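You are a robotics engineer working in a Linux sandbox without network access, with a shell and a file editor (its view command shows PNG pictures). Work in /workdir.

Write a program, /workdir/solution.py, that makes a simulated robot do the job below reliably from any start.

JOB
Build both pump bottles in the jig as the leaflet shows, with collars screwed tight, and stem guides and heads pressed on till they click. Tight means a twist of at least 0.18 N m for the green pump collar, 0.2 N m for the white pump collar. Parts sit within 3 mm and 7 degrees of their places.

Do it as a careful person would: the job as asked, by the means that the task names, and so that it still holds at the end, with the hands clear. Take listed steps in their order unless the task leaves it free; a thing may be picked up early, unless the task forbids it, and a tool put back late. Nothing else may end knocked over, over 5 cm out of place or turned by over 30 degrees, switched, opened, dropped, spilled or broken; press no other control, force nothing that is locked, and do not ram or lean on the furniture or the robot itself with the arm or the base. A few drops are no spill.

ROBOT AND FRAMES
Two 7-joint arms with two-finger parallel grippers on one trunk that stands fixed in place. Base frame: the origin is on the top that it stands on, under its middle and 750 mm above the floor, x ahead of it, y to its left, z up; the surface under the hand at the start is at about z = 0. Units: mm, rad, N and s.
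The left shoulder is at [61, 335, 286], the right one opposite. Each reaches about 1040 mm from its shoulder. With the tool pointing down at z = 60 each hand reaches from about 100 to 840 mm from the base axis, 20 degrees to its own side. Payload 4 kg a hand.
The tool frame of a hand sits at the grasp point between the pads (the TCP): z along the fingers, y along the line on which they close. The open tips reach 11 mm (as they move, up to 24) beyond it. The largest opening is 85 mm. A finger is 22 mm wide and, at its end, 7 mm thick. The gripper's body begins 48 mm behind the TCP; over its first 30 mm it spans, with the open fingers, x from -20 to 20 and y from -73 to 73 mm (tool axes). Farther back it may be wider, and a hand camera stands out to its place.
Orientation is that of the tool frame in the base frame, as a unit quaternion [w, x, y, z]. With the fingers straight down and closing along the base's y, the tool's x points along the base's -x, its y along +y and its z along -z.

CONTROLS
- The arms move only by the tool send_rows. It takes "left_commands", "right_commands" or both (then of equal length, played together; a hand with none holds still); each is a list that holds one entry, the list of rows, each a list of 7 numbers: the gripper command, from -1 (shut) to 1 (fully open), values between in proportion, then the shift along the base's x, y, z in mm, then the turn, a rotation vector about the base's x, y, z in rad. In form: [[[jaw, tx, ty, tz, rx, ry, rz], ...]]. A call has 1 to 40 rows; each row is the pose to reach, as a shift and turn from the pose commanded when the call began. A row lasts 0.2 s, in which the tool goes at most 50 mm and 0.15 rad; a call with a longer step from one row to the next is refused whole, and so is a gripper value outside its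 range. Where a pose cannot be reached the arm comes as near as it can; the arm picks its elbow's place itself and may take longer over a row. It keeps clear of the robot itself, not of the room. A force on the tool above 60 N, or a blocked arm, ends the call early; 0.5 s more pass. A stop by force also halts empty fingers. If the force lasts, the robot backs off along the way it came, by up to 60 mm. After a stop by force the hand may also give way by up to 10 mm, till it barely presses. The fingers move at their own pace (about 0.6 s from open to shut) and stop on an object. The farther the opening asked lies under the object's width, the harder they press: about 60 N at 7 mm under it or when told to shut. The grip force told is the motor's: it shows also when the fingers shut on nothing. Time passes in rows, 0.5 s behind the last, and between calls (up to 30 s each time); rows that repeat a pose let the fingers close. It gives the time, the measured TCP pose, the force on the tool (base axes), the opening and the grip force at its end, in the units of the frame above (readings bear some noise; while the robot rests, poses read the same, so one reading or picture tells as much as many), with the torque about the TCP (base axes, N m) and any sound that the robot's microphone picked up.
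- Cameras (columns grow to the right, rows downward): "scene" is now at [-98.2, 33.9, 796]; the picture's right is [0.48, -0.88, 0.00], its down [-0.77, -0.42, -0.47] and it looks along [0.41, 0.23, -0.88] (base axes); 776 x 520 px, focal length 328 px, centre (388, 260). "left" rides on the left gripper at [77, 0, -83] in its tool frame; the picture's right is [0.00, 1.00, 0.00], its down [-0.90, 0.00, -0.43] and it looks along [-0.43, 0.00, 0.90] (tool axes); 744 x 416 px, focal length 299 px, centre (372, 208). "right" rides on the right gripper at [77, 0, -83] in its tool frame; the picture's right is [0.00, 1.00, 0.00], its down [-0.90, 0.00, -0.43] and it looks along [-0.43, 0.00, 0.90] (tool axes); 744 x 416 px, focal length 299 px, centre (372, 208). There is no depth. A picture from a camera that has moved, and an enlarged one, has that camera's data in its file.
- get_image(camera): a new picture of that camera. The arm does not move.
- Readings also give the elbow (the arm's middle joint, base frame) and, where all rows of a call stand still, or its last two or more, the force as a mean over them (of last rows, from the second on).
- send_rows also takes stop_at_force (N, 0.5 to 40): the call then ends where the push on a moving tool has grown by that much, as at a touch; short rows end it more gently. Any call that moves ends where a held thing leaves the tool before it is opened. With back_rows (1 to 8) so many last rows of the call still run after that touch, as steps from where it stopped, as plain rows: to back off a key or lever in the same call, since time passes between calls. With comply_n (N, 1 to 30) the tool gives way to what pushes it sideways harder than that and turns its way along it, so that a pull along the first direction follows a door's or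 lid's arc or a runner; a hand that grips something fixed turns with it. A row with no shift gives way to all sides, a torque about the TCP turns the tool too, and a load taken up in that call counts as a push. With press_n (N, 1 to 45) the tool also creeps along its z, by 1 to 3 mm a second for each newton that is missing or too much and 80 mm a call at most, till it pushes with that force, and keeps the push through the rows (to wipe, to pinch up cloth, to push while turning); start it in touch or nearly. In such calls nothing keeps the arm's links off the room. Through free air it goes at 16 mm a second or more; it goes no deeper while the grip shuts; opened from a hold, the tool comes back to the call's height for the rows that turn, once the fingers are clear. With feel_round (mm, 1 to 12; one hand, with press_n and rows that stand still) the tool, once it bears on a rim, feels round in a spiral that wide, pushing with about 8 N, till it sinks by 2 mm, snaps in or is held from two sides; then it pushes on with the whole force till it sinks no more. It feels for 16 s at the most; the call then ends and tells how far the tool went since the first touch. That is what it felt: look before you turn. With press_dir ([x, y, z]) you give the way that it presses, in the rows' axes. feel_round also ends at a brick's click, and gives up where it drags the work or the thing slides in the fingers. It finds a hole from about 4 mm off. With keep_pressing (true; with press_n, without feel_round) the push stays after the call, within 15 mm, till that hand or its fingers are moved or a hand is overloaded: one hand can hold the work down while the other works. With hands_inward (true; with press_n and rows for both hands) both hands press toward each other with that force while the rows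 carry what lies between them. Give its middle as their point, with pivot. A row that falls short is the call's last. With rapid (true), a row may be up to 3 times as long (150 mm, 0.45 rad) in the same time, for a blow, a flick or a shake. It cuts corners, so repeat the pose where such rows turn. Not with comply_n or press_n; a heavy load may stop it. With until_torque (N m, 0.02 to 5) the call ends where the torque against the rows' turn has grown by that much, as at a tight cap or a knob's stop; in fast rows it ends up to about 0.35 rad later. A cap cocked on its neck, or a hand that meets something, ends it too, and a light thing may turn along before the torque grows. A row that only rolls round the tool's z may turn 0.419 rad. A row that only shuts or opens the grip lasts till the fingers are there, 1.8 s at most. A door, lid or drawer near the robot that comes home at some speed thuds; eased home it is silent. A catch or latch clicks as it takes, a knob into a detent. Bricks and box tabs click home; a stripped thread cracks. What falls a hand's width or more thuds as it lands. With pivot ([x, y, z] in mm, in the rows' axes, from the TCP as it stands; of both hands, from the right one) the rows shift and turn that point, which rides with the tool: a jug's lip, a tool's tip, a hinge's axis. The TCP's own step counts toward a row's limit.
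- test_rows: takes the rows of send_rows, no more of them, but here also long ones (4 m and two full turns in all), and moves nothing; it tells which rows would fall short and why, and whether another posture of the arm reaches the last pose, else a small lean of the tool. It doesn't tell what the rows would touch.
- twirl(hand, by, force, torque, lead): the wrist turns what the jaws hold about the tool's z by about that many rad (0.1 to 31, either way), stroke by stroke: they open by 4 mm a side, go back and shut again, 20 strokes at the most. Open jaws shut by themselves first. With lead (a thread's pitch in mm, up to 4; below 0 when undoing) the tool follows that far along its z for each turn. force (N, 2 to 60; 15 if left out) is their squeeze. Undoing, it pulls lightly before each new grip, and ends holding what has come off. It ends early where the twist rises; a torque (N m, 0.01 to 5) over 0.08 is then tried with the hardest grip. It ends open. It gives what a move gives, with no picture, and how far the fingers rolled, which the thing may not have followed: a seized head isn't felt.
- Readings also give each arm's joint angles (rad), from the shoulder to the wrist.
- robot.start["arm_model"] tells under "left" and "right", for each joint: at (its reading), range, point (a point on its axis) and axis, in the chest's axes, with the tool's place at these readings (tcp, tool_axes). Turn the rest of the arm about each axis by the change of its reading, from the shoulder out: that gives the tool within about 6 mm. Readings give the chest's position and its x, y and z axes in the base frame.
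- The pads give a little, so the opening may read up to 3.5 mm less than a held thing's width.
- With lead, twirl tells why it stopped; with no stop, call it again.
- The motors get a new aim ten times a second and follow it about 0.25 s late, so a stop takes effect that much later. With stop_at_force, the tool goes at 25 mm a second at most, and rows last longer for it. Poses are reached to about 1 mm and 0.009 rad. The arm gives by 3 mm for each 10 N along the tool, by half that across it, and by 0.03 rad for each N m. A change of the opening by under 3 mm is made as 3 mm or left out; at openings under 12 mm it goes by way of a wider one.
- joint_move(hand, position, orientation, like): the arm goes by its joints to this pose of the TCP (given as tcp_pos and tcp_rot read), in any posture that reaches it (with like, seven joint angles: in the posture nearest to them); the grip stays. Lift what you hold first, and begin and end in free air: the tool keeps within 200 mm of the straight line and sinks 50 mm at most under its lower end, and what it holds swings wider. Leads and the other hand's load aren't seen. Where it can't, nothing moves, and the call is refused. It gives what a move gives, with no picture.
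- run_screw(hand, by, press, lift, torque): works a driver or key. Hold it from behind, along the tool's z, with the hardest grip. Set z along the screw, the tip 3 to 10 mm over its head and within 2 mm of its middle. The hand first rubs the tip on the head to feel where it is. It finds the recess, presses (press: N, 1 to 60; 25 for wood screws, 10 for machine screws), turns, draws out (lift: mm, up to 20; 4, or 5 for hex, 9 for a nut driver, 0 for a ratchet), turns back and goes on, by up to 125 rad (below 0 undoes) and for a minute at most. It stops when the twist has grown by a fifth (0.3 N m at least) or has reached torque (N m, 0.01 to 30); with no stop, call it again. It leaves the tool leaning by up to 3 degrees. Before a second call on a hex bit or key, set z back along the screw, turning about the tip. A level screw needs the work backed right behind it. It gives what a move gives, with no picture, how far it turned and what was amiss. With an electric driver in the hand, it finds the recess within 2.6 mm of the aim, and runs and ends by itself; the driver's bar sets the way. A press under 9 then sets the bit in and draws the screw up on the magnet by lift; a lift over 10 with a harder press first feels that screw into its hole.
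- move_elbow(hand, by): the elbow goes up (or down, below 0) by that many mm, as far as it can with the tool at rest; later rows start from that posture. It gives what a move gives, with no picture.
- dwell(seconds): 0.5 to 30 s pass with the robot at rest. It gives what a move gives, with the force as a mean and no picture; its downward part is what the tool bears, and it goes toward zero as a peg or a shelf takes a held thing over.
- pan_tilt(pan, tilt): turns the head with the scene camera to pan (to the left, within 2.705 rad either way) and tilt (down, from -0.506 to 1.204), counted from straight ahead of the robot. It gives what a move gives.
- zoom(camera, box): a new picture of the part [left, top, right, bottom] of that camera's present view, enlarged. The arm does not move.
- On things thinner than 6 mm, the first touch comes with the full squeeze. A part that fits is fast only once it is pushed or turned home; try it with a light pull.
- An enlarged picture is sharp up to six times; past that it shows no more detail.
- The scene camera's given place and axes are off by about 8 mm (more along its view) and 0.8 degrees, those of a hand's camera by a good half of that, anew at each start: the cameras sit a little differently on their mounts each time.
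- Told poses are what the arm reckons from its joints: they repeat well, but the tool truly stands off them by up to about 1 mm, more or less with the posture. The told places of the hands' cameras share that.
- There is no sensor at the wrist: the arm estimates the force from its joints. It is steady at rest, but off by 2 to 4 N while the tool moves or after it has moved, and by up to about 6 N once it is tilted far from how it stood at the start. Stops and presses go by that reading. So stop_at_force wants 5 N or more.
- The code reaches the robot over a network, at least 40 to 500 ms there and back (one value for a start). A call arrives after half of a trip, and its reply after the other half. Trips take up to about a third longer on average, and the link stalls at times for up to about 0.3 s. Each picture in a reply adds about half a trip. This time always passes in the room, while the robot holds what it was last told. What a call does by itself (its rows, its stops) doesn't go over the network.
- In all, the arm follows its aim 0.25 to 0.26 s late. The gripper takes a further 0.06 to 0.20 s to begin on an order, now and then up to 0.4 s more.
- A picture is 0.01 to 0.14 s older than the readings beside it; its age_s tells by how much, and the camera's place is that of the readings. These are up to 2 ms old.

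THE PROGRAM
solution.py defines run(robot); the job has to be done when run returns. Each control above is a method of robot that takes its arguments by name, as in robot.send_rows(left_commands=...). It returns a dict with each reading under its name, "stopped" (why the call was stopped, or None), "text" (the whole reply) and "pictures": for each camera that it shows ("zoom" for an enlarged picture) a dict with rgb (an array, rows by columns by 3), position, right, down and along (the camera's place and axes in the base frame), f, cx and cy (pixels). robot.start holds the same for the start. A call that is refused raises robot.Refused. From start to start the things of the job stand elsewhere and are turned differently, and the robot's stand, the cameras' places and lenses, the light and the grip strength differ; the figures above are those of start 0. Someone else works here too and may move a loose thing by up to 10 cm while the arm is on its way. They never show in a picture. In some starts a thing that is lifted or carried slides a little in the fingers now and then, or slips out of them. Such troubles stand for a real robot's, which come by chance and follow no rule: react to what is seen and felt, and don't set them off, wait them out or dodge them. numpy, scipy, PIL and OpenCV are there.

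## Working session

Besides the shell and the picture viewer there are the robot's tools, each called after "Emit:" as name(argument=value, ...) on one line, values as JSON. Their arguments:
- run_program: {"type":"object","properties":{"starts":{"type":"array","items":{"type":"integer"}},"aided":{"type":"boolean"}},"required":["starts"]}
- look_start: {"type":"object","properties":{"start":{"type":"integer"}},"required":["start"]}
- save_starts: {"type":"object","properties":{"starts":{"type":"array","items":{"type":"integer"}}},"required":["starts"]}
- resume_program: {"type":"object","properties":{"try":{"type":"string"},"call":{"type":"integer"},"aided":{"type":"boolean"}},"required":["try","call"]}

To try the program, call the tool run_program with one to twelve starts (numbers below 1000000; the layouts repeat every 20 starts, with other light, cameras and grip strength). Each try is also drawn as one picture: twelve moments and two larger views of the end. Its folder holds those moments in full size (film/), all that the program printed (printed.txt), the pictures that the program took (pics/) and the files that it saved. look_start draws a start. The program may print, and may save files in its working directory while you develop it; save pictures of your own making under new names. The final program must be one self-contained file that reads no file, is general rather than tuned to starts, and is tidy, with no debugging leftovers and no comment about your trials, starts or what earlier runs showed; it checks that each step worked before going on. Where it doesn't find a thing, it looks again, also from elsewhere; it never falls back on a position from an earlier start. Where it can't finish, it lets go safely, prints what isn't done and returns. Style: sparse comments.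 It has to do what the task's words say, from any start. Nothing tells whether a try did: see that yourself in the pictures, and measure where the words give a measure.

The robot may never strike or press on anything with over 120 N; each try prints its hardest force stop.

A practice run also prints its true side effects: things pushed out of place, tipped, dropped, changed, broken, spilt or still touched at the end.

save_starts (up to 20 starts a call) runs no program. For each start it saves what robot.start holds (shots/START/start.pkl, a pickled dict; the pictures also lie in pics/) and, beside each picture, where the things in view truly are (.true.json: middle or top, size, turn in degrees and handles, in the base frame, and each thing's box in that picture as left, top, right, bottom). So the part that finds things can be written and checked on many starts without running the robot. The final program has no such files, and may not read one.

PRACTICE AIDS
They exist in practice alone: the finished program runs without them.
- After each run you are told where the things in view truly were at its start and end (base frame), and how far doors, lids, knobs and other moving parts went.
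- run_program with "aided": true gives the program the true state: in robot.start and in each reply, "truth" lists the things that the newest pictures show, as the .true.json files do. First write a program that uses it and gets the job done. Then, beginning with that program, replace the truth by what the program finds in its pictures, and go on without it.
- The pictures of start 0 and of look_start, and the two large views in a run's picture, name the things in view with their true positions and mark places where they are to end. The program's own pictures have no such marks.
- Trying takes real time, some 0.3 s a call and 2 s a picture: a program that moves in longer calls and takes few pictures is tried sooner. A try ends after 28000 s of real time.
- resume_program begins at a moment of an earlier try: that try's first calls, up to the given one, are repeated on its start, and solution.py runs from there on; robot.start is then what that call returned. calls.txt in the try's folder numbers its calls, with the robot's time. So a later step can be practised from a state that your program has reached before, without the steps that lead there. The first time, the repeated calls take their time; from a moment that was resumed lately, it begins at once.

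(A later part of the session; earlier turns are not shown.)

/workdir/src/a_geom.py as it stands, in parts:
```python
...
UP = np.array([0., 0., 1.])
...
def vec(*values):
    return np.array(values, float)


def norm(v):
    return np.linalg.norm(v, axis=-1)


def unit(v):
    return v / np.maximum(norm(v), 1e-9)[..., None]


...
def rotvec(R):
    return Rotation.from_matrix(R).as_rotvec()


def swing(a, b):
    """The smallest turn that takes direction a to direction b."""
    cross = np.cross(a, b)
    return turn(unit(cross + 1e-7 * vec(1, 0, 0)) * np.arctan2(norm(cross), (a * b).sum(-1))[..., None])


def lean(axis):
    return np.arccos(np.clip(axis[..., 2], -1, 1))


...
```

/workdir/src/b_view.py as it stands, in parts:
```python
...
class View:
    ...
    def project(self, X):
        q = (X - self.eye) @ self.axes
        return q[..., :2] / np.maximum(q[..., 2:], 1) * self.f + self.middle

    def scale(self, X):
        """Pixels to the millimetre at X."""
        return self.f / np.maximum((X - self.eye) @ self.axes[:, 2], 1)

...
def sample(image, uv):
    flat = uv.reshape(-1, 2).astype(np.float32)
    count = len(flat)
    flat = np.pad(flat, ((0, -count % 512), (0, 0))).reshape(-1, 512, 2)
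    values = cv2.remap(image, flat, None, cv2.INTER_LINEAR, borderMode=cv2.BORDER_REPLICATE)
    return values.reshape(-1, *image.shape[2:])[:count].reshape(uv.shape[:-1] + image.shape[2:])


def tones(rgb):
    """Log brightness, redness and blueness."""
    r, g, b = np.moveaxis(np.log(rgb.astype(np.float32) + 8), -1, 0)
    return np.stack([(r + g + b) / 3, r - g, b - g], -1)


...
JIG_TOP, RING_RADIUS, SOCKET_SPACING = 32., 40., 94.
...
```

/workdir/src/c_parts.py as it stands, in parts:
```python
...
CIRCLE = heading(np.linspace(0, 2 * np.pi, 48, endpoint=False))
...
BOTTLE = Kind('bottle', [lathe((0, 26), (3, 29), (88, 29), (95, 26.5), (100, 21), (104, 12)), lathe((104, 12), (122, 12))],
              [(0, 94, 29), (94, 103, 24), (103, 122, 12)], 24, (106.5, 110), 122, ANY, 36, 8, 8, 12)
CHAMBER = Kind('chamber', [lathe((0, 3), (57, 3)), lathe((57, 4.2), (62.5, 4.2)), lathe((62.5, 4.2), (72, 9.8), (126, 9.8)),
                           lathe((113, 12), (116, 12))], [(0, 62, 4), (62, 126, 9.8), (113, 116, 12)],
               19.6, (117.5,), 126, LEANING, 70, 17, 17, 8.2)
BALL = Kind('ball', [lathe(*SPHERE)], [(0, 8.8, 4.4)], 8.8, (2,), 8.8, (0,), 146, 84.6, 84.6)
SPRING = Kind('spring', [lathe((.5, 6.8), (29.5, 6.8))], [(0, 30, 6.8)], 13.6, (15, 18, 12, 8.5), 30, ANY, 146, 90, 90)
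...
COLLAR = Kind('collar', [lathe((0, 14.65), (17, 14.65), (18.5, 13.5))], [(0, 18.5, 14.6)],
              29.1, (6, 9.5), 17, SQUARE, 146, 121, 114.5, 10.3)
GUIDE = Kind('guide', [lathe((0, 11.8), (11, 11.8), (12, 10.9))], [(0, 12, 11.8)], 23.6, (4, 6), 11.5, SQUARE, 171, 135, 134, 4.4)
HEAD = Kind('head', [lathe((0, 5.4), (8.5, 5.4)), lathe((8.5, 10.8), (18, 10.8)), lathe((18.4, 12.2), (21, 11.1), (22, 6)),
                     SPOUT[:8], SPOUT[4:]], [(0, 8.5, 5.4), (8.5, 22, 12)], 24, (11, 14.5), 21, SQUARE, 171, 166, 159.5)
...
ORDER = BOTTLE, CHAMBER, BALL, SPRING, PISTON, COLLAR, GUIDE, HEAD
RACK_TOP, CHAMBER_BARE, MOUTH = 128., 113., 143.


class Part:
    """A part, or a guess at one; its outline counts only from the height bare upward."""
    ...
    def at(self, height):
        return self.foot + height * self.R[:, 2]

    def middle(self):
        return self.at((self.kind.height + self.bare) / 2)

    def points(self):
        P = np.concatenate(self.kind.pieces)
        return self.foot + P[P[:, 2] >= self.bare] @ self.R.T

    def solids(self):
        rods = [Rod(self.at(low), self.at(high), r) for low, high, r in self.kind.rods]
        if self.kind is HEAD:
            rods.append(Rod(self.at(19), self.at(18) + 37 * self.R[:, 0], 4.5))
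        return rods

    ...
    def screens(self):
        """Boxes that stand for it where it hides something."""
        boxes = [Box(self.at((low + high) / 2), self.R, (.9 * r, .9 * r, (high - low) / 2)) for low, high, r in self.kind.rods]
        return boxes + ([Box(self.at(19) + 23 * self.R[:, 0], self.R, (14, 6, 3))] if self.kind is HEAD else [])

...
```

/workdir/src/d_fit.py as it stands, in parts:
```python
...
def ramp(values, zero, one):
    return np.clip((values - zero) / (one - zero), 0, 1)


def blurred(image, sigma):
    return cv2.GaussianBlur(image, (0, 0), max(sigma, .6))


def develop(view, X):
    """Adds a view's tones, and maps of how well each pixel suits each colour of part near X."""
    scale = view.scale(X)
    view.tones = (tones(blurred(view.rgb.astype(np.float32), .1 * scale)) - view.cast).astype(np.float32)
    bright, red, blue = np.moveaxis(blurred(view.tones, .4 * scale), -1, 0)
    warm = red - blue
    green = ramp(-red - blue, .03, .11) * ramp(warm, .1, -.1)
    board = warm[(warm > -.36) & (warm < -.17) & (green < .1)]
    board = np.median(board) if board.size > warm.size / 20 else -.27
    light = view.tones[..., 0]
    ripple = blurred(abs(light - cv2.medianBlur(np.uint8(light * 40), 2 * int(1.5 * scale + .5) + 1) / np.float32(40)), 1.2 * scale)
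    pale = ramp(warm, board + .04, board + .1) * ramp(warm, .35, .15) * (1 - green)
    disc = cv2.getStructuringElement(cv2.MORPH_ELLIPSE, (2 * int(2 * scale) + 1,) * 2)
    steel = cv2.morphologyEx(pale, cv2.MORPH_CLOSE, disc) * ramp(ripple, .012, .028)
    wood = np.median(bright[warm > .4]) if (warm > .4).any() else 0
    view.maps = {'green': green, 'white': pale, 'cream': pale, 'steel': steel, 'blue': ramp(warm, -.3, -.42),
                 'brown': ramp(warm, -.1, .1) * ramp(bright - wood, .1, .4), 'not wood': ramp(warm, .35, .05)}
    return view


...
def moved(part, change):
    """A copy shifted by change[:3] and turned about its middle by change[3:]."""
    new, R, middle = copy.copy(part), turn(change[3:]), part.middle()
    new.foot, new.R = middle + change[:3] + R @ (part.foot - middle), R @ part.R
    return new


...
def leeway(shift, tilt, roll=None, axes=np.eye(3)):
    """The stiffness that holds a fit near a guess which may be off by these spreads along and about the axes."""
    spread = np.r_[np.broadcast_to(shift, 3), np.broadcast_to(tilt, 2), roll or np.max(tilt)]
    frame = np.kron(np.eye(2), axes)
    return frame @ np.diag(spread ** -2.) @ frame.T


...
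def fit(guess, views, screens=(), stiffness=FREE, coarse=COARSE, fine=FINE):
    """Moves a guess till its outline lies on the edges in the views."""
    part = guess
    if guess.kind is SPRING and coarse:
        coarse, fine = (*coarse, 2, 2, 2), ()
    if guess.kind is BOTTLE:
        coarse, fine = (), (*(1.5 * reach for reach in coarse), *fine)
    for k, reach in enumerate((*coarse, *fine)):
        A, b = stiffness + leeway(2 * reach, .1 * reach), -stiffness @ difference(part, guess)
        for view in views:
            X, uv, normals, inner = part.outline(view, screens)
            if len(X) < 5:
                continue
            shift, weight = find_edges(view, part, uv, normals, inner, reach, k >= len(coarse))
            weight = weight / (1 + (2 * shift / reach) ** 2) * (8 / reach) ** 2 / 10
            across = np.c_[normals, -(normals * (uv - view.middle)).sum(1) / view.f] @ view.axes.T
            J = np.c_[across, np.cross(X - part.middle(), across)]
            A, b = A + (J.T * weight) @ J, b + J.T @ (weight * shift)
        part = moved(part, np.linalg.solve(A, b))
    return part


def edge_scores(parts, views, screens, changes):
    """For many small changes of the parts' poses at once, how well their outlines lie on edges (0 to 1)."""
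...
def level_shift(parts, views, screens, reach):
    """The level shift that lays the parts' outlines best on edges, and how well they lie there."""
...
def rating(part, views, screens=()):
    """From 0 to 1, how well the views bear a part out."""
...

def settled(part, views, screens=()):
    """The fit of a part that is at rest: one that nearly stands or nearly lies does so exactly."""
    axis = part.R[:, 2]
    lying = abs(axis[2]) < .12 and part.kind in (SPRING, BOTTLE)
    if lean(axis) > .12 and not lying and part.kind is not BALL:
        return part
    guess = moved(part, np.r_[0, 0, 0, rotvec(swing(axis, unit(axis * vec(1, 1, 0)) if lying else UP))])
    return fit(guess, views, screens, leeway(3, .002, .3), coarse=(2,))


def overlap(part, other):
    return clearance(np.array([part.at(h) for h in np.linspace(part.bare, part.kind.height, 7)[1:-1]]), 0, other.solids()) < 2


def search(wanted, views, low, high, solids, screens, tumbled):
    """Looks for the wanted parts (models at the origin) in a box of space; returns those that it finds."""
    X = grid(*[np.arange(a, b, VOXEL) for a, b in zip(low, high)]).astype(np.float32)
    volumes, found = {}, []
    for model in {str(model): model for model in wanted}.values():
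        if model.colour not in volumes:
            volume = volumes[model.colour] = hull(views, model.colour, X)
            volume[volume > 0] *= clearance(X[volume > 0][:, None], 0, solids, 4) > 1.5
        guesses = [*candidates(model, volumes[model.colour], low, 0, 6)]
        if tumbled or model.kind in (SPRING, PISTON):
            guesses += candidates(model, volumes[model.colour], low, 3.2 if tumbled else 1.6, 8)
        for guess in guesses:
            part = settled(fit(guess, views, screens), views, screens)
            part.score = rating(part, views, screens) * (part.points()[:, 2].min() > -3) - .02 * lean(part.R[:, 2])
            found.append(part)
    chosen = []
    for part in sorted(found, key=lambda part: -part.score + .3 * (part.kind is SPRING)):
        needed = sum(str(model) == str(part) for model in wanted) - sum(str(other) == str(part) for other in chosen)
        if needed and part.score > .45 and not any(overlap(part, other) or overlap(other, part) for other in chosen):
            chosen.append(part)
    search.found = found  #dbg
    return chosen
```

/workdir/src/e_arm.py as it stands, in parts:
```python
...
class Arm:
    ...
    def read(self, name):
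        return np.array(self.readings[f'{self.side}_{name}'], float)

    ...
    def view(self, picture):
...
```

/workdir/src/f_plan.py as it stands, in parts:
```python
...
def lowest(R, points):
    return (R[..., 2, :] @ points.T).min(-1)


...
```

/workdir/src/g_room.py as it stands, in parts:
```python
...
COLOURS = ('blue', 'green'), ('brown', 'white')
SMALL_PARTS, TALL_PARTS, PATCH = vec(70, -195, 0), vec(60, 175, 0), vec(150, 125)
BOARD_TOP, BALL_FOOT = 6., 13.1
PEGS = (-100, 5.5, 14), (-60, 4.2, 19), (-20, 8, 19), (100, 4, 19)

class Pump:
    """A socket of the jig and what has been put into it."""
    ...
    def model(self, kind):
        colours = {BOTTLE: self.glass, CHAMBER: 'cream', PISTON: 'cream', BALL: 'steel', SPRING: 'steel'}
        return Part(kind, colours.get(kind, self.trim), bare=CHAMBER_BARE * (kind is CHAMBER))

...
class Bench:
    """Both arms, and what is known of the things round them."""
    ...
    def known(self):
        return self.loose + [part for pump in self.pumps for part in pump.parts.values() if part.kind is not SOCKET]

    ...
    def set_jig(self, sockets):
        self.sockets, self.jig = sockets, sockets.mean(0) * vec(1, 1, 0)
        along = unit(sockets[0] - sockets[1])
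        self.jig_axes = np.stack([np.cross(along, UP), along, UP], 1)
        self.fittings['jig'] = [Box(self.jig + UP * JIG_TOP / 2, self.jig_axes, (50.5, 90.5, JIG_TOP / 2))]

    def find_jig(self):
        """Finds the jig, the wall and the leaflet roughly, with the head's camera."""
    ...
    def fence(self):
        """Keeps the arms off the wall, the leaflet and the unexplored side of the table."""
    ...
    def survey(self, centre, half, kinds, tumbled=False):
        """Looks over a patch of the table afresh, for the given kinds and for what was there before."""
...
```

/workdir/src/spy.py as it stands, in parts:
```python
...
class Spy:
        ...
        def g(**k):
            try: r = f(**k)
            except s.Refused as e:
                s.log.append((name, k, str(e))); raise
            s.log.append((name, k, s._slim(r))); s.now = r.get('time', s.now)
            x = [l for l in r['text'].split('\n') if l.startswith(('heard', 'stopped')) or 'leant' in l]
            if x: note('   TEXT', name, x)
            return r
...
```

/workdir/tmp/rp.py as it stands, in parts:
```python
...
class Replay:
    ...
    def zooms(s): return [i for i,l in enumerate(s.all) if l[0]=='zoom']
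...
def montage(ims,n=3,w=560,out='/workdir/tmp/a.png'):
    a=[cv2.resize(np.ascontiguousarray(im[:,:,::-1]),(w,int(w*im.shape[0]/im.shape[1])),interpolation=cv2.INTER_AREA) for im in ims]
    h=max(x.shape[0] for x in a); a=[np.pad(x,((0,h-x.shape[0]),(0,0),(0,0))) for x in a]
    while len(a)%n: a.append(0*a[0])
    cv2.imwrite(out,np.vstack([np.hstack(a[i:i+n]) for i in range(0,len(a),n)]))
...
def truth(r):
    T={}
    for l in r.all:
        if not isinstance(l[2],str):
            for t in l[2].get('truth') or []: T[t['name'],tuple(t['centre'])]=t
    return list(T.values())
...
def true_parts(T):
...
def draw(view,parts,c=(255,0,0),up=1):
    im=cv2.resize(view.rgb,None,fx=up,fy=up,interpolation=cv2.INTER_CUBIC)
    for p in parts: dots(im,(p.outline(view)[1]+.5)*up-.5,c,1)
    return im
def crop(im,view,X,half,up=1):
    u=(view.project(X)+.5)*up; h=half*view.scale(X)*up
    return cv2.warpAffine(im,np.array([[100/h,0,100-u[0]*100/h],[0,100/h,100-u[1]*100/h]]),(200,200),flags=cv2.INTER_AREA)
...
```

```bash
cd /workdir; cp -r src dev/src_024; python3 - <<'E'
import re
p='src/d_fit.py'; s=open(p).read()
s=s.replace("""    steel = cv2.morphologyEx(pale, cv2.MORPH_CLOSE, disc) * ramp(ripple, .012, .028)
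""","""    grey = ramp(warm, board - .03, board + .03) * ramp(warm, .35, .15) * (1 - green)
    steel = cv2.morphologyEx(grey, cv2.MORPH_CLOSE, disc) * ramp(ripple, .016, .032)
""")
s=s.replace("""        part = moved(part, np.linalg.solve(A, b))
    return part
""","""        part = moved(part, np.linalg.solve(A, b))
        if part.kind is not HEAD:
            part.R = swing(guess.R[:, 2], part.R[:, 2]) @ guess.R
    return part
""")
s=s.replace('''def settled(part, views, screens=()):
    """The fit of a part that is at rest: one that nearly stands or nearly lies does so exactly."""
    axis = part.R[:, 2]
    lying = abs(axis[2]) < .12 and part.kind in (SPRING, BOTTLE)
    if lean(axis) > .12 and not lying and part.kind is not BALL:
        return part
    guess = moved(part, np.r_[0, 0, 0, rotvec(swing(axis, unit(axis * vec(1, 1, 0)) if lying else UP))])
    return fit(guess, views, screens, leeway(3, .002, .3), coarse=(2,))
''','''def settled(part, views, screens=()):
    """The fit of a part that is at rest: one that nearly stands or nearly lies on a level does so exactly."""
    axis = part.R[:, 2]
    lying = abs(axis[2]) < .15 and part.kind in (SPRING, BOTTLE, COLLAR, GUIDE)
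    if lean(axis) > .12 and not lying and part.kind is not BALL:
        return part
    guess = moved(part, np.r_[0, 0, 0, rotvec(swing(axis, unit(axis * vec(1, 1, 0)) if lying else UP))])
    part = fit(guess, views, screens, leeway(3, .002, .3), coarse=(2,))
    levels = vec(0, BOARD_TOP, JIG_TOP, *{HEAD: [HEAD_FOOT], CHAMBER: [CHAMBER_FOOT], BALL: [BALL_FOOT]}.get(part.kind, []))
    rise = min(levels - part.points()[:, 2].min(), key=abs)
    if abs(rise) > 3:
        return part
    return fit(moved(part, vec(0, 0, rise, 0, 0, 0)), views, screens, leeway(vec(3, 3, .02), .001, .3), coarse=(2,))


def refined(part, views, screens):
    """A closer fit of a part whose height and tilt are known fairly well."""
    exact = abs(np.sin(2 * lean(part.R[:, 2]))) < .02
    stiffness = leeway(vec(4, 4, .02 if exact else 1), .001 if exact else .06, .15)
    if part.kind is SPRING:
        return fit(part, views, screens, stiffness)
    return fit(moved(part, np.r_[level_shift([part], views, screens, 5)[0], 0, 0, 0]), views, screens, stiffness, ())
''')
s=s.replace('''        for guess in guesses:
            part = settled(''','''        elif model.kind in (COLLAR, GUIDE, HEAD):
            guesses += [moved(guess, np.r_[0, 0, 0, .4 * way]) for guess in guesses[:2] for way in CIRCLE[::8]]
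        for guess in guesses:
            part = settled(''')
open(p,'w').write(s)
p='src/c_parts.py'; s=open(p).read()
s=s.replace("RACK_TOP, CHAMBER_BARE, MOUTH = 128., 113., 143.","RACK_TOP, CHAMBER_BARE, MOUTH = 128., 113., 143.\nBOARD_TOP, BALL_FOOT, HEAD_FOOT, CHAMBER_FOOT = 6., 13.1, 12., 15.")
open(p,'w').write(s)
p='src/g_room.py'; s=open(p).read()
s=s.replace("BOARD_TOP, BALL_FOOT = 6., 13.1\n","")
open(p,'w').write(s)
E
cat > tmp/sv.py <<'E'
# python3 -m tmp.sv RUN... : survey of recorded views against truth
from tmp.rp import *
import tmp.rp as m
from tmp.sim import Dry
m.note=lambda *a:None
def surveyed(run):
    r=Replay(run); z=r.zooms(); r.view(z[0]); s=int(run.split('start')[1])
    d=Dry(s%20); d.start=r.start; d.s=dict(r.start); j=Bench(d); j.find_jig(); j.set_jig(r.sockets); j.fence()
    j.pumps=[Pump(g,t,k) for (g,t),k in zip(COLOURS,j.sockets)]
    fits=[int(x) for x in re.findall(r'\[(\d+) \d+s\] fit',open(r.dir+'/out.txt').read())]
    Z=[[i for i in z if i>=f][:4] for f in fits] if '/023_' not in r.dir else [z[4:8],z[12:16]]
    j.views_of=lambda arm,c,h:[develop(r.view(i),c) for i in Z[arm is j.left]]
    j.survey(j.jig+SMALL_PARTS,PATCH,ORDER[2:]); j.survey(j.jig+TALL_PARTS,PATCH,ORDER[:2])
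    return r,j
def centre(f): return f.at(f.kind.height/2)+(12.5*f.R[:,0] if f.kind is HEAD else 0)
if __name__=='__main__':
  for run in sys.argv[1:]:
    t=time.time(); r,j=surveyed(run); out=[]; s=int(run.split('start')[1])
    first={}
    for l in r.all[:40]:
        if not isinstance(l[2],str):
            for x in l[2].get('truth') or []: first[x['name'],tuple(x['centre'])]=x
    for p in true_parts(first.values()):
        c=[f for f in j.loose if str(f)==str(p)]
        if not c: out.append(f'MISSING {p}'); continue
        f=min(c,key=lambda f:norm(centre(f)-p.t['centre'])); d=centre(f)-p.t['centre']; a=np.degrees(lean(f.R[:,2]))
        if norm(d[:2])>1.8 or abs(d[2])>.9 or abs(min(a,180-a)-min(p.t['tilt'],180-p.t['tilt']))>1 or f.score<.6: out.append(f"{f} {norm(d[:2]):.1f},{d[2]:.1f} {a:.0f}/{p.t['tilt']} {f.score:.2f}")
    print(run,len(j.loose),f'{time.time()-t:.0f}s',' | '.join(out),flush=True)
    pickle.dump(dict(loose=[(p.kind.name,p.colour,p.foot,p.R,p.bare) for p in j.loose],fit={k:[(type(x).__name__,x.__dict__) for x in v] for k,v in j.fittings.items()},sockets=j.sockets,borders=j.borders),open(f'tmp/scene{s}.pkl','wb'))
E
export OMP_NUM_THREADS=1 OPENBLAS_NUM_THREADS=1
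python3 -m tmp.sv 023_start{100,121,143,105,106,128} 024_start9 > tmp/o1.txt 2>&1 & python3 -m tmp.sv 023_start{150,111,132,117} 024_start{15,19} > tmp/o2.txt 2>&1; wait; cat tmp/o1.txt tmp/o2.txt
```

```text
023_start100 16 21s ball 0.1,0.5 0/0 0.00 | ball 0.6,0.5 0/0 0.00
023_start121 16 19s blue bottle 1.2,0.2 1/0 0.55 | ball 1.6,0.5 0/0 0.00 | spring 0.6,-0.7 0/0 0.60 | ball 1.6,0.5 0/0 0.00 | green collar 0.6,0.6 16/15 0.95 | white guide 1.9,1.5 14/0 0.77
023_start143 16 20s white guide 0.4,4.5 28/0 0.71 | ball 0.3,0.5 0/0 0.00 | ball 0.3,0.5 0/0 0.00
023_start105 16 21s blue bottle 1.2,-0.5 10/12 0.79 | ball 0.8,0.5 0/0 0.00 | ball 0.7,0.5 0/0 0.00
023_start106 16 19s ball 0.8,0.5 0/0 0.00 | ball 0.8,0.5 0/0 0.00 | white guide 0.2,0.7 7/0 0.84
023_start128 16 18s ball 1.9,0.5 0/0 0.00 | ball 1.9,0.5 0/0 0.00 | piston 0.3,-2.0 0/0 0.77 | white collar 0.1,1.1 14/14 0.71 | white guide 0.2,1.1 8/0 0.80
024_start9 16 18s ball 1.6,0.5 0/0 0.00 | ball 1.6,0.5 0/0 0.00
023_start150 16 20s blue bottle 1.6,0.2 1/0 0.54 | ball 0.8,0.5 0/0 0.00 | ball 0.8,0.5 0/0 0.00 | spring 2.3,-0.2 90/90 0.67 | white collar 0.8,1.6 12/14 0.72 | white guide 1.2,0.2 13/21 0.75
023_start111 16 19s ball 2.0,0.5 0/0 0.00 | ball 2.1,0.5 0/0 0.00 | white collar 0.7,1.4 18/18 0.85 | white guide 0.5,1.2 20/24 0.88
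023_start132 16 18s blue bottle 0.5,0.0 0/0 0.54 | green guide 2.0,1.6 8/0 0.92 | white collar 1.4,3.0 7/0 0.74 | white head 1.2,2.0 9/0 0.87 | ball 1.8,0.5 0/0 0.00 | ball 2.2,0.5 0/0 0.00
023_start117 16 20s ball 1.0,0.5 0/0 0.00 | ball 1.0,0.5 0/0 0.00
024_start15 15 20s ball 0.7,0.5 0/0 0.00 | ball 0.3,0.5 0/0 0.00 | MISSING white guide
024_start19 16 20s ball 1.8,0.5 0/0 0.00 | ball 1.8,0.5 0/0 0.00
```

```bash
cd /workdir; cat > tmp/t1.py <<'E'
from tmp.sv import *
F=[]
_s=m.search
def spy(*a):
    r=_s(*a); F.extend(spy.found if hasattr(spy,'found') else _s.found); return r
m.search=spy
for run in sys.argv[1:]:
    F.clear(); r,j=surveyed(run); first={}
    for l in r.all[:40]:
        if not isinstance(l[2],str):
            for x in l[2].get('truth') or []: first[x['name'],tuple(x['centre'])]=x
    for p in true_parts(first.values()):
        if p.kind not in (GUIDE,COLLAR,HEAD): continue
        c=[f for f in F if str(f)==str(p) and norm(centre(f)-p.t['centre'])<12]
        ex=[f for f in c if lean(f.R[:,2])<.02]; ti=[f for f in c if lean(f.R[:,2])>=.02]
        b=lambda L:(lambda f:f"{f.score:.2f} {np.degrees(lean(f.R[:,2])):.0f} {norm((centre(f)-p.t['centre'])[:2]):.1f},{(centre(f)-p.t['centre'])[2]:.1f}")(max(L,key=lambda f:f.score)) if L else '-'
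        if p.t['tilt'] or not ex or (ti and max(f.score for f in ti)>max(f.score for f in ex)-.03) or max(f.score for f in ex)<.7: print(run[4:],p,p.t['tilt'],'| exact',b(ex),'| tilted',b(ti),flush=True)
E
export OMP_NUM_THREADS=1 OPENBLAS_NUM_THREADS=1
python3 -m tmp.t1 023_start{100,121,143,105,106,128} 024_start9 > tmp/o1.txt 2>&1 & python3 -m tmp.t1 023_start{150,111,132,117} 024_start{15,19} > tmp/o2.txt 2>&1; wait; cat tmp/o1.txt tmp/o2.txt
```

```text
start121 green collar 15 | exact 0.79 0 0.3,2.3 | tilted 0.95 16 0.6,0.6
start121 white guide 0 | exact - | tilted 0.77 14 1.9,1.5
start143 white guide 0 | exact - | tilted 0.71 28 0.4,4.5
start106 green collar 21 | exact - | tilted 0.98 21 0.4,-0.3
start106 white guide 0 | exact 0.83 0 0.2,0.0 | tilted 0.84 7 0.2,0.7
start128 green collar 20 | exact - | tilted 0.96 19 0.4,0.0
start128 green guide 0 | exact 0.97 0 0.2,0.0 | tilted 0.94 9 0.3,0.4
start128 white collar 14 | exact - | tilted 0.71 14 0.1,1.1
start128 white guide 0 | exact - | tilted 0.80 8 0.2,1.1
start9 green guide 26 | exact - | tilted 0.97 26 1.4,-0.4
start150 white collar 14 | exact - | tilted 0.72 12 0.8,1.6
start150 white guide 21 | exact - | tilted 0.75 13 1.2,0.2
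start111 green guide 29 | exact - | tilted 0.97 28 0.3,0.1
start111 white collar 18 | exact - | tilted 0.85 18 0.7,1.4
start111 white guide 24 | exact - | tilted 0.88 20 0.5,1.2
start132 green guide 0 | exact - | tilted 0.92 8 2.0,1.6
start132 white collar 0 | exact 0.65 0 1.1,0.3 | tilted 0.74 7 1.4,3.0
start132 white head 0 | exact - | tilted 0.87 9 1.2,2.0
start117 white collar 23 | exact 0.61 0 0.7,1.3 | tilted 0.87 23 0.2,0.3
start15 white guide 22 | exact - | tilted -
```

```bash
cd /workdir; grep found runs/024_start15/out.txt | cut -c1-100 | grep -i "guide"; cat > tmp/t2.py <<'E'
from tmp.sv import *
r=Replay('024_start15'); z=r.zooms(); V=[develop(r.view(i),vec(350,60,15)) for i in z[4:8]]
P=[p for p in true_parts(truth(r)) if str(p)=='white guide']; print(P[0].t); X=vec(*P[0].t['centre'])
ims=[crop(v.rgb,v,X,35) for v in V]+[crop(np.uint8(np.dstack([v.maps['white']]*3)*255),v,X,35) for v in V]
montage(ims,4,260)
E
python3 -m tmp.t2
```

```text
[19 52s] found green guide [411.47  84.87   6.03] [-0.  0.  1.] 0.98
{'name': 'white stem guide', 'centre': [420.0, 128.0, 10.0], 'size': [24.0, 24.0, 12.0], 'yaw': -116.0, 'tilt': 22, 'foot_top_z': [-1.0, 21.0]}
```

View /workdir/tmp/a.png

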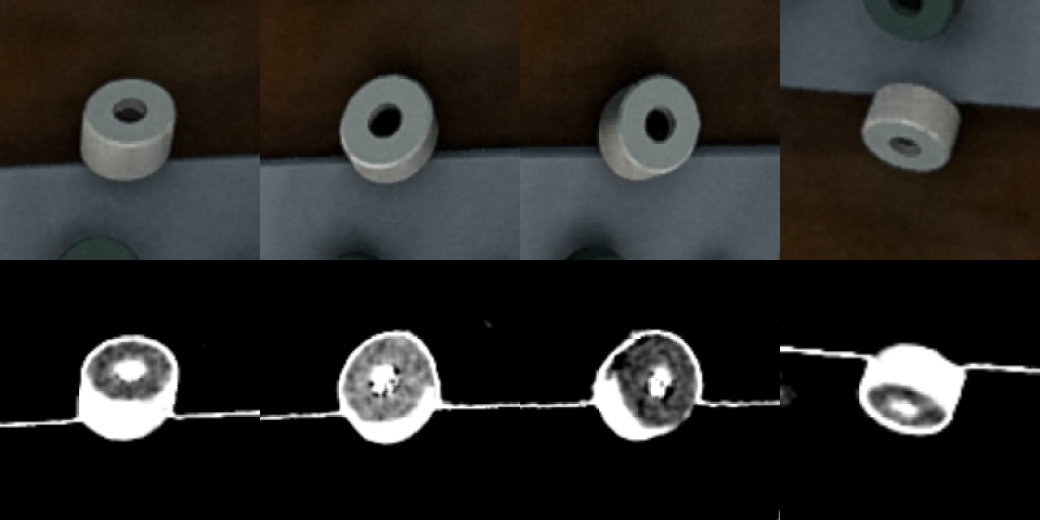

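```bash
cd /workdir; cat > tmp/t2.py <<'E'
from tmp.sv import *
for run in ['024_start15','024_start19','024_start9']+[f'023_start{s}' for s in (100,121,143,105,106,128,150,111,132,117)]:
    r=Replay(run); z=r.zooms(); V=[develop(r.view(i),vec(350,60,15)) for i in z[4:8]]; first={}
    for l in r.all[:40]:
        if not isinstance(l[2],str):
            for x in l[2].get('truth') or []: first[x['name'],tuple(x['centre'])]=x
    o=[]
    for name,rad,dz in (('white guide',8,6),('white head',0,0),('green guide',8,6),('green collar',12.4,9)):
        P=[p for p in true_parts(first.values()) if str(p)==name]
        if not P or not rad: continue
        X=vec(*P[0].t['centre'])+rad*CIRCLE+dz*UP
        t=np.array([np.median(sample(v.tones,v.project(X)),0) for v in V]); o.append(f"{name[0]}{name[6]} warm {t[:,1]-t[:,2]} gr {-t[:,1]-t[:,2]}")
    w=V[0].tones[...,1]-V[0].tones[...,2]; k=(w>-.36)&(w<-.17)
    print(run[9:],'board %.2f %.2f br %.2f'%(np.median(w[k]),np.median(-V[0].tones[...,1][k]-V[0].tones[...,2][k]),np.median(V[0].tones[...,0][k])),*o[:2])
E
python3 -m tmp.t2
```

```text
15 board -0.30 -0.06 br 4.61 wg warm [-0.23 -0.23 -0.23 -0.21] gr [-0.03 -0.02 -0.02 -0.04] gg warm [-0.41 -0.39 -0.37 -0.42] gr [0.22 0.19 0.17 0.23]
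19 board -0.29 -0.07 br 4.45 wg warm [-0.13 -0.13 -0.12 -0.13] gr [-0.05 -0.05 -0.06 -0.06] gg warm [-0.33 -0.31 -0.29 -0.33] gr [0.21 0.18 0.17 0.21]
9 board -0.28 -0.07 br 4.56 wg warm [-0.11 -0.11 -0.1  -0.1 ] gr [-0.06 -0.06 -0.06 -0.06] gg warm [-0.25 -0.29 -0.29 -0.25] gr [0.22 0.24 0.24 0.21]
100 board -0.30 -0.06 br 4.57 wg warm [-0.09 -0.11 -0.1  -0.1 ] gr [-0.05 -0.05 -0.06 -0.05] gg warm [-0.34 -0.32 -0.32 -0.34] gr [0.22 0.19 0.19 0.22]
121 board -0.30 -0.08 br 4.56 wg warm [-0.14 -0.15 -0.14 -0.14] gr [-0.07 -0.07 -0.07 -0.07] gg warm [-0.34 -0.32 -0.32 -0.35] gr [0.2  0.18 0.17 0.2 ]
143 board -0.28 -0.07 br 4.62 wg warm [-0.11 -0.11 -0.11 -0.11] gr [-0.06 -0.06 -0.06 -0.06] gg warm [-0.32 -0.29 -0.29 -0.32] gr [0.21 0.18 0.18 0.21]
105 board -0.29 -0.07 br 4.48 wg warm [-0.15 -0.13 -0.12 -0.12] gr [-0.05 -0.06 -0.06 -0.06] gg warm [-0.34 -0.3  -0.29 -0.32] gr [0.21 0.18 0.17 0.21]
106 board -0.29 -0.06 br 4.68 wg warm [-0.12 -0.12 -0.11 -0.12] gr [-0.05 -0.05 -0.05 -0.05] gg warm [-0.32 -0.31 -0.31 -0.34] gr [0.21 0.19 0.19 0.22]
128 board -0.29 -0.07 br 4.49 wg warm [-0.13 -0.11 -0.11 -0.12] gr [-0.06 -0.07 -0.07 -0.07] gg warm [-0.31 -0.28 -0.28 -0.31] gr [0.18 0.15 0.15 0.18]
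150 board -0.29 -0.08 br 4.55 wg warm [-0.11 -0.12 -0.11 -0.11] gr [-0.08 -0.08 -0.08 -0.08] gg warm [-0.33 -0.31 -0.31 -0.33] gr [0.21 0.17 0.17 0.2 ]
111 board -0.30 -0.06 br 4.68 wg warm [-0.14 -0.12 -0.13 -0.13] gr [-0.04 -0.05 -0.04 -0.05] gg warm [-0.3  -0.29 -0.3  -0.3 ] gr [0.18 0.16 0.17 0.18]
132 board -0.29 -0.07 br 4.80 wg warm [-0.11 -0.11 -0.1  -0.11] gr [-0.05 -0.05 -0.05 -0.05] gg warm [-0.32 -0.29 -0.28 -0.31] gr [0.19 0.16 0.15 0.18]
117 board -0.29 -0.06 br 4.55 wg warm [-0.12 -0.11 -0.11 -0.12] gr [-0.05 -0.05 -0.05 -0.05] gg warm [-0.33 -0.29 -0.29 -0.31] gr [0.21 0.18 0.17 0.21]
```

```bash
cd /workdir; cat > tmp/t2.py <<'E'
from tmp.sv import *
for run in ['024_start15','024_start19','024_start9']+[f'023_start{s}' for s in (100,121,143,105,106,128,150,111,132,117)]:
    r=Replay(run); z=r.zooms(); V=[develop(r.view(i),vec(350,60,15)) for i in z[4:8]]; first={}
    for l in r.all[:40]:
        if not isinstance(l[2],str):
            for x in l[2].get('truth') or []: first[x['name'],tuple(x['centre'])]=x
    P=[p for p in true_parts(first.values()) if str(p)=='white guide']; o=[]
    for v in V[::2]:
        t=blurred(v.tones,1); w=t[...,1]-t[...,2]; k=(w>-.36)&(w<-.17)&(v.maps['green']<.1); k=cv2.erode(np.uint8(k),np.ones((7,7)))>0
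        X=vec(*P[0].t['centre'])+8*CIRCLE+6*UP; g=np.median(sample(t,v.project(X)),0)
        o.append(f"w {np.percentile(w[k],[5,50,95,99])} b {np.percentile(t[...,0][k],[5,50,95,99])-np.median(t[...,0][k])} G {g[1]-g[2]:.2f} {g[0]-np.median(t[...,0][k]):.2f}")
    print(run[9:],*o)
E
python3 -m tmp.t2
```

```text
15 w [-0.34 -0.29 -0.26 -0.23] b [-0.46  0.    0.14  0.16] G -0.23 0.15 w [-0.34 -0.29 -0.26 -0.23] b [-0.27  0.    0.15  0.17] G -0.23 0.12
19 w [-0.31 -0.29 -0.21 -0.19] b [-0.57 -0.    0.17  0.22] G -0.13 0.53 w [-0.29 -0.26 -0.24 -0.23] b [-0.33  0.    0.14  0.16] G -0.12 0.48
9 w [-0.34 -0.29 -0.22 -0.19] b [-0.65  0.    0.21  0.25] G -0.11 0.62 w [-0.32 -0.26 -0.22 -0.2 ] b [-0.31  0.    0.18  0.22] G -0.11 0.55
100 w [-0.34 -0.3  -0.25 -0.18] b [-0.33  0.    0.14  0.18] G -0.09 0.51 w [-0.31 -0.27 -0.19 -0.18] b [-1.06  0.    0.17  0.22] G -0.10 0.54
121 w [-0.32 -0.3  -0.28 -0.25] b [-0.27  0.    0.1   0.12] G -0.14 0.50 w [-0.3  -0.28 -0.21 -0.19] b [-0.67  0.    0.1   0.14] G -0.14 0.48
143 w [-0.31 -0.28 -0.26 -0.23] b [-0.33  0.    0.15  0.16] G -0.11 0.60 w [-0.29 -0.25 -0.2  -0.18] b [-1.71  0.    0.16  0.25] G -0.11 0.54
105 w [-0.32 -0.29 -0.26 -0.25] b [-0.44  0.    0.21  0.24] G -0.15 0.48 w [-0.29 -0.25 -0.22 -0.2 ] b [-0.46  0.    0.23  0.31] G -0.12 0.48
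106 w [-0.32 -0.29 -0.27 -0.26] b [-0.28  0.    0.15  0.21] G -0.12 0.53 w [-0.3  -0.27 -0.22 -0.2 ] b [-0.6   0.    0.12  0.16] G -0.11 0.50
128 w [-0.32 -0.29 -0.26 -0.25] b [-0.25  0.    0.11  0.14] G -0.13 0.51 w [-0.28 -0.25 -0.22 -0.19] b [-0.61  0.    0.14  0.17] G -0.11 0.48
150 w [-0.32 -0.29 -0.26 -0.24] b [-0.23  0.    0.11  0.14] G -0.11 0.70 w [-0.31 -0.26 -0.21 -0.19] b [-0.64  0.    0.12  0.15] G -0.11 0.53
111 w [-0.31 -0.3  -0.28 -0.26] b [-0.22  0.    0.1   0.15] G -0.14 0.34 w [-0.29 -0.26 -0.22 -0.18] b [-0.63  0.    0.09  0.11] G -0.13 0.26
132 w [-0.32 -0.29 -0.27 -0.2 ] b [-0.32  0.    0.16  0.17] G -0.11 0.58 w [-0.28 -0.24 -0.19 -0.18] b [-1.21  0.    0.15  0.27] G -0.10 0.42
117 w [-0.31 -0.29 -0.27 -0.26] b [-0.23  0.    0.14  0.17] G -0.12 0.52 w [-0.29 -0.26 -0.22 -0.18] b [-0.46  0.    0.18  0.22] G -0.11 0.46
```

```bash
cd /workdir; python3 - <<'E'
p='src/d_fit.py'; s=open(p).read()
a=s.index("    pale = ramp(warm, board + .04"); b=s.index("    wood = np.median")
s=s[:a]+"""
    def paler(zero, one):
        return ramp(warm, board + zero, board + one) * ramp(warm, .35, .15) * (1 - green)
    pale = paler(.04, .1)
    white = np.maximum(pale, closed(pale, 7 * scale) * paler(.02, .06))
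    steel = closed(paler(-.03, .03), 1.8 * scale) * ramp(ripple, .016, .032)
"""+s[b:]
s=s.replace("'white': pale,","'white': white,")
s=s.replace('''def develop(view, X):''','''def closed(image, reach):
    return cv2.morphologyEx(image, cv2.MORPH_CLOSE, np.ones((2 * int(reach) + 1,) * 2, np.uint8))


def develop(view, X):''')
a=s.index("def settled("); b=s.index("def refined(")
s=s[:a]+'''def at_rest(part, views, screens):
    """A fitted part, and the poses near it in which it would stand or lie exactly on a level."""
    axis, kind = part.R[:, 2], part.kind
    exact = [UP] * bool(lean(axis) < .6 or kind is BALL)
    exact += [unit(axis * vec(1, 1, 0))] * bool(abs(axis[2]) < .3 and kind in (BOTTLE, SPRING, COLLAR, GUIDE))
    levels = vec(0, BOARD_TOP, JIG_TOP, *{HEAD: [HEAD_FOOT], CHAMBER: [CHAMBER_FOOT], BALL: [BALL_FOOT]}.get(kind, []))
    yield part, -.07
    for way in exact:
        guess = fit(moved(part, np.r_[0, 0, 0, rotvec(swing(axis, way))]), views, screens, leeway(3, .002, .3), coarse=(2,))
        rise = min(levels - guess.points()[:, 2].min(), key=abs)
        if abs(rise) < 5:
            yield fit(moved(guess, vec(0, 0, rise, 0, 0, 0)), views, screens, leeway(vec(3, 3, .02), .001, .3), coarse=(2,)), 0


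'''+s[b:]
s=s.replace('''            part = settled(fit(guess, views, screens), views, screens)
            part.score = rating(part, views, screens) * (part.points()[:, 2].min() > -3) - .02 * lean(part.R[:, 2])
            found.append(part)
''','''            for part, doubt in at_rest(fit(guess, views, screens), views, screens):
                part.score = rating(part, views, screens) * (part.points()[:, 2].min() > -3) + doubt
                found.append(part)
''')
open(p,'w').write(s)
E
sed -i 's/ or f.score<.6:/ or 0<f.score<.6:/; s/if norm(d\[:2\])>1.8/if norm(d[:2])>2.2/' tmp/sv.py
export OMP_NUM_THREADS=1 OPENBLAS_NUM_THREADS=1
cat > tmp/sv.sh <<'E'
export OMP_NUM_THREADS=1 OPENBLAS_NUM_THREADS=1
python3 -m tmp.sv 023_start{100,121,143,105,106,128} 024_start9 > tmp/o1.txt 2>&1 & python3 -m tmp.sv 023_start{150,111,132,117} 024_start{15,19} > tmp/o2.txt 2>&1; wait; cat tmp/o1.txt tmp/o2.txt
E
bash tmp/sv.sh
```

```text
023_start100 16 26s chamber 0.7,0.6 1/0 0.84
023_start121 16 24s blue bottle 1.2,0.2 1/0 0.55 | chamber 1.2,0.3 1/0 0.85 | spring 0.5,-0.7 0/0 0.60 | chamber 0.9,0.2 1/0 0.80 | green collar 0.6,0.6 16/15 0.88
023_start143 16 23s chamber 1.6,0.1 2/0 0.83
023_start105 16 22s blue bottle 1.2,-0.5 10/12 0.72 | chamber 1.2,0.0 2/0 0.82
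023_start106 16 22s 
023_start128 16 23s chamber 1.2,0.4 1/0 0.81 | chamber 1.2,0.2 1/0 0.75
024_start9 16 20s chamber 4.8,-0.0 5/0 0.64 | chamber 3.2,-0.2 3/0 0.63
023_start150 16 25s blue bottle 1.5,0.2 0/0 0.53 | chamber 0.8,0.2 1/0 0.83 | chamber 1.2,0.1 1/0 0.81 | spring 2.7,-0.2 90/90 0.72 | white collar 0.8,1.6 12/14 0.68 | white guide 1.2,0.2 13/21 0.69
023_start111 16 24s chamber 0.8,0.3 1/0 0.82 | white collar 0.7,1.4 18/18 0.79 | white guide 0.5,1.2 20/24 0.82
023_start132 16 24s blue bottle 0.5,0.0 0/0 0.54 | chamber 1.6,-0.3 1/0 0.84 | white collar 1.2,2.6 4/0 0.68 | white guide 1.1,2.9 5/0 0.77 | white head 1.2,1.9 8/0 0.80
023_start117 16 22s chamber 1.0,0.6 2/0 0.86 | chamber 1.1,0.5 1/0 0.82
024_start15 16 23s white guide 0.4,0.3 19/22 0.83
024_start19 16 22s chamber 2.0,0.2 2/0 0.83
```

```bash
cd /workdir; python3 - <<'E'
p='src/d_fit.py'; s=open(p).read()
s=s.replace("rise = min(levels - guess.points()[:, 2].min(), key=abs)","rise = min(levels - guess.lowest(), key=abs)")
s=s.replace("(part.points()[:, 2].min() > -3)","(part.lowest() > -3)")
open(p,'w').write(s)
p='src/c_parts.py'; s=open(p).read()
s=s.replace('''    def solids(self):
        rods''','''    def lowest(self):
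        return self.foot[2] + (np.concatenate(self.kind.pieces) @ self.R[2]).min()

    def solids(self):
        rods''')
open(p,'w').write(s)
E
python3 -m tmp.t1 023_start132; cat > tmp/t2.py <<'E'
from tmp.sv import *
r,j=surveyed('023_start132'); z=r.zooms(); V=[develop(r.view(i),vec(350,60,15)) for i in z[4:8]]
ims=[]
for n in ('white collar','white guide','white head'):
    p=[p for p in j.loose if str(p)==n][0]; print(p,p.foot,[t.t for t in true_parts(truth(r)) if str(t)==n][0])
    ims+=[crop(draw(v,[p],up=3),v,p.middle(),30,3) for v in V]
montage(ims,4,260); print([v.eye for v in V])
E
python3 -m tmp.t2
```

```text
start132 white collar 0 | exact 0.65 0 1.1,0.3 | tilted 0.68 4 1.2,2.6
start132 white guide 0 | exact 0.75 0 1.5,0.0 | tilted 0.77 5 1.1,2.9
start132 white head 0 | exact 0.78 0 0.9,0.0 | tilted 0.80 8 1.2,1.9
white collar [309.45  60.23   8.4 ] {'name': 'white pump collar', 'centre': [309.0, 62.0, 15.0], 'size': [29.0, 29.0, 18.0], 'yaw': -170.0, 'tilt': 0, 'foot_top_z': [6.0, 25.0]}
white guide [320.5  -28.07   2.89] {'name': 'white stem guide', 'centre': [319.0, -28.0, 6.0], 'size': [24.0, 24.0, 12.0], 'yaw': 25.0, 'tilt': 0, 'foot_top_z': [0.0, 12.0]}
white head [331.34 113.68   7.93] {'name': 'white spout head', 'centre': [323.0, 124.0, 17.0], 'size': [49.0, 24.0, 22.0], 'yaw': -62.0, 'tilt': 0, 'foot_top_z': [6.0, 28.0]}
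[array([348.9 , -11.16, 282.08]), array([348.53, 130.32, 280.43]), array([156.76, 181.47, 278.14]), array([159.72,  21.02, 304.71])]
```

```bash
cd /workdir; sed -i 's/    yield part, -.07$/    yield part, -.07 - .1 * (lean(axis) < .15)/' src/d_fit.py; bash tmp/sv.sh
cat > tmp/t3.py <<'E'
# close-up refinement against truth
from tmp.sv import *
for run in sys.argv[1:]:
    r,j=surveyed(run); z=r.zooms(); o=[]
    for i,name in re.findall(r'\[(\d+) \d+s\] take (.*?) (?:left|right)',open(r.dir+'/out.txt').read()):
        I=[k for k in z if k<int(i)][-2:]; V=[r.view(k) for k in I]
        X=V[1].hand[0]+55*V[1].hand[1][:,2]
        part=min([p for p in j.loose if str(p)==name],key=lambda p:norm(p.middle()-X))
        for v in V: develop(v,part.middle())
        T=min([t for v in V for t in true_parts(v.truth) if str(t)==name],key=lambda t:norm(t.t['centre']-centre(part)))
        seen=refined(part,V,j.screens([part])); d=centre(seen)-T.t['centre']
        off=moved(part,vec(14,9,0,0,0,0)); bad=refined(off,V,j.screens([part]))
        o.append(f"{name[-7:]} {d[0]:.1f},{d[1]:.1f},{d[2]:.1f}"+(f" {np.degrees(lean(seen.R[:,2])):.0f}/{T.t['tilt']}" if T.t['tilt'] else '')+f" r{rating(seen,V,j.screens([part])):.2f}/{rating(bad,V,j.screens([part])):.2f}")
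        j.loose.remove(part) if i not in o and len([p for p in j.loose if str(p)==name])>1 and 0 else None
    print(run[9:],' | '.join(o),flush=True)
E
export OMP_NUM_THREADS=1 OPENBLAS_NUM_THREADS=1
python3 -m tmp.t3 024_start{19,100,121} > tmp/o1.txt 2>&1 & python3 -m tmp.t3 024_start{15,9,106} > tmp/o2.txt 2>&1; wait; cat tmp/o1.txt tmp/o2.txt
```

```text
023_start100 16 22s 
023_start121 16 22s blue bottle 1.2,0.2 1/0 0.55 | spring 0.5,-0.7 0/0 0.60 | green collar 0.6,0.6 16/15 0.88
023_start143 16 22s 
023_start105 16 22s blue bottle 1.2,-0.5 10/12 0.72
023_start106 16 22s 
023_start128 16 22s piston 0.3,-2.0 0/0 0.77
024_start9 16 20s 
023_start150 16 21s blue bottle 1.6,0.2 1/0 0.54 | spring 2.7,-0.2 90/90 0.72 | white collar 0.8,1.6 12/14 0.68 | white guide 1.2,0.2 13/21 0.69
023_start111 16 22s white collar 0.7,1.4 18/18 0.79 | white guide 0.5,1.2 20/24 0.82
023_start132 16 22s blue bottle 0.5,0.0 0/0 0.54 | white head 1.2,2.0 9/0 0.80
023_start117 16 21s 
024_start15 16 21s white guide 0.4,0.3 19/22 0.83
024_start19 16 21s 
19  bottle 0.1,0.1,0.0 r0.60/0.17 |  bottle -0.1,0.4,0.1 r0.72/0.27 | chamber 0.1,0.8,-0.0 r0.84/0.04 | chamber 0.5,0.7,0.0 r0.84/0.09 | ball 0.3,-0.2,0.5 r0.67/0.00 | ball 1.2,0.4,0.5 r0.64/0.00 | spring 0.9,0.0,-0.7 r0.70/0.08 | spring 1.9,-0.1,-0.7 r0.63/0.14 | piston 1.3,0.5,0.0 r0.94/0.05 | piston 1.4,0.2,0.0 r0.71/0.00 |  collar 0.7,0.2,0.3 r0.98/0.13 |  collar 1.0,-0.3,0.3 r0.87/0.07 | n guide 1.2,-0.1,0.0 r0.99/0.13 | e guide 0.6,-0.2,0.0 r0.99/0.07 | en head 1.0,0.2,0.1 r0.99/0.00 | te head 0.6,0.4,0.0 r0.88/0.11
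100  bottle 0.1,0.2,0.0 r0.80/0.21 |  bottle 0.3,0.3,-0.2 r0.94/0.27
121  bottle -0.8,-0.2,0.1 r0.54/0.16 |  bottle -0.6,-0.2,0.1 r0.65/0.34 | chamber 0.1,0.1,-0.0 r0.87/0.10 | chamber -0.7,0.1,-0.0 r0.87/0.08 | ball -0.5,0.7,0.5 r0.87/0.00 | ball 0.8,-0.9,0.5 r0.63/0.02 | spring -0.1,-0.8,-0.7 r0.70/0.01 | spring 0.2,0.6,-0.2 90/90 r0.81/0.08 | spring 0.4,0.4,-0.2 90/90 r0.80/0.07 | spring 0.3,0.5,-0.2 90/90 r0.81/0.08
15  bottle 0.1,-1.7,0.1 r0.52/0.17 |  bottle -0.1,-0.4,0.1 r0.72/0.32 | chamber 0.1,-1.3,-0.0 r0.80/0.08
9  bottle -0.3,-0.0,0.0 r0.55/0.23 |  bottle -1.6,1.1,0.1 r0.60/0.23 | chamber 0.7,0.2,-0.0 r0.69/0.09 | chamber -0.5,0.3,-0.0 r0.80/0.11 | ball -0.5,0.4,0.5 r0.82/0.00 | ball -0.4,-0.3,0.5 r0.69/0.01 | spring -0.1,-0.6,-0.7 r0.76/0.38 | spring -1.6,-0.1,-0.7 r0.67/0.02 | piston -0.7,0.3,0.0 r0.90/0.00 | piston -0.3,0.2,0.0 r0.92/0.08 |  collar -0.7,-0.1,0.3 r0.98/0.13 |  collar -0.5,0.1,0.3 r0.87/0.17 | n guide -0.7,1.0,-0.2 25/26 r1.00/0.06 | n guide -0.8,0.9,-0.8 25/26 r1.00/0.05
106  bottle -0.5,0.2,-0.3 11/11 r0.62/0.22 |  bottle -0.2,0.1,0.0 r0.64/0.34 | chamber -0.0,-0.0,-0.0 r0.83/0.04 | chamber -0.0,-0.3,0.0 r0.84/0.19 | ball 0.3,0.2,0.5 r0.74/0.00 | ball 0.4,0.2,0.5 r0.71/0.00 | spring 0.8,-0.5,-0.7 r0.85/0.22 | spring -0.0,0.2,-0.2 90/90 r0.88/0.00 | spring -0.5,-0.0,-0.2 90/90 r0.80/0.08
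```

```bash
cd /workdir; cat > tmp/t2.py <<'E'
from tmp.sv import *
for run in sys.argv[1:]:
    r,j=surveyed(run); z=r.zooms(); c=j.jig+SMALL_PARTS; V=[develop(r.view(i),c+15*UP) for i in z[4:8]]
    B=[p for p in j.loose if p.kind is BALL]; j.loose=[p for p in j.loose if p.kind is not BALL]
    sc=j.screens(); o=[round(float(rating(refined(b,V,sc),V,sc)),2) for b in B]
    solids=j.fixed+[s for n in ('jig','wall','leaflet') for s in j.fittings[n]]+[s for p in j.known() for s in p.solids()]
    t=time.time(); F=search([Part(BALL,'steel')]*2,V,vec(*c[:2]-PATCH-45,1),vec(*c[:2]+PATCH+45,64),solids,sc,False)
    G=sorted(search.found,key=lambda p:-p.score); d=lambda p:min(norm(p.middle()-b.middle()) for b in B)
    print(run[9:],'%.1f px/mm'%V[0].scale(c),o,'found',[(round(float(p.score),2),round(float(d(p)),1)) for p in F],'false',[(round(float(p.score),2),p.middle().round()) for p in G if d(p)>6][:2],flush=True)
E
export OMP_NUM_THREADS=1 OPENBLAS_NUM_THREADS=1
python3 -m tmp.t2 023_start{100,121,143,105} 024_start9 > tmp/o1.txt 2>&1 & python3 -m tmp.t2 023_start{150,111,132} 024_start{15,19} > tmp/o2.txt 2>&1; wait; cat tmp/o1.txt tmp/o2.txt | sed 's/array//g'
```

```text
100 1.6 px/mm [0.57, 0.62] found [(0.72, 90.6), (0.62, 0.4)] false [(0.72, ([227., -11.,  36.])), (0.65, ([226., -12.,  35.]))]
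121 1.6 px/mm [0.45, 0.43] found [(0.8, 96.7), (0.56, 86.0)] false [(0.8, ([320., -27.,  13.])), (0.56, ([321.,  -0.,  17.]))]
143 1.6 px/mm [0.43, 0.46] found [(0.46, 65.3), (0.45, 0.6)] false [(0.46, ([261., 116.,  36.])), (0.37, ([231., 205.,  17.]))]
105 1.6 px/mm [0.51, 0.51] found [(0.75, 71.2), (0.52, 0.3)] false [(0.75, ([ 237., -112.,   33.])), (0.51, ([ 237., -112.,   36.]))]
9 1.2 px/mm [0.57, 0.62] found [(0.64, 38.9), (0.62, 1.6)] false [(0.64, ([233.,  57.,  36.])), (0.53, ([233.,  58.,  40.]))]
150 1.7 px/mm [0.5, 0.5] found [(0.69, 158.6), (0.62, 51.1)] false [(0.69, ([404., 183.,  17.])), (0.65, ([404., 183.,  14.]))]
111 1.6 px/mm [0.43, 0.47] found [(0.82, 148.8), (0.73, 54.0)] false [(0.82, ([391., 139.,  36.])), (0.81, ([391., 140.,  34.]))]
132 1.6 px/mm [0.39, 0.41] found [(0.83, 133.8), (0.83, 174.6)] false [(0.83, ([270., 148.,  14.])), (0.83, ([320., -28.,  12.]))]
15 1.5 px/mm [0.58, 0.5] found [(0.69, 74.1), (0.67, 34.8)] false [(0.69, ([322.,   9.,  36.])), (0.67, ([237., 110.,  36.]))]
19 1.2 px/mm [0.49, 0.59] found [(0.82, 81.3), (0.64, 84.3)] false [(0.82, ([327.,  -6.,   4.])), (0.64, ([327., -12.,  34.]))]
```

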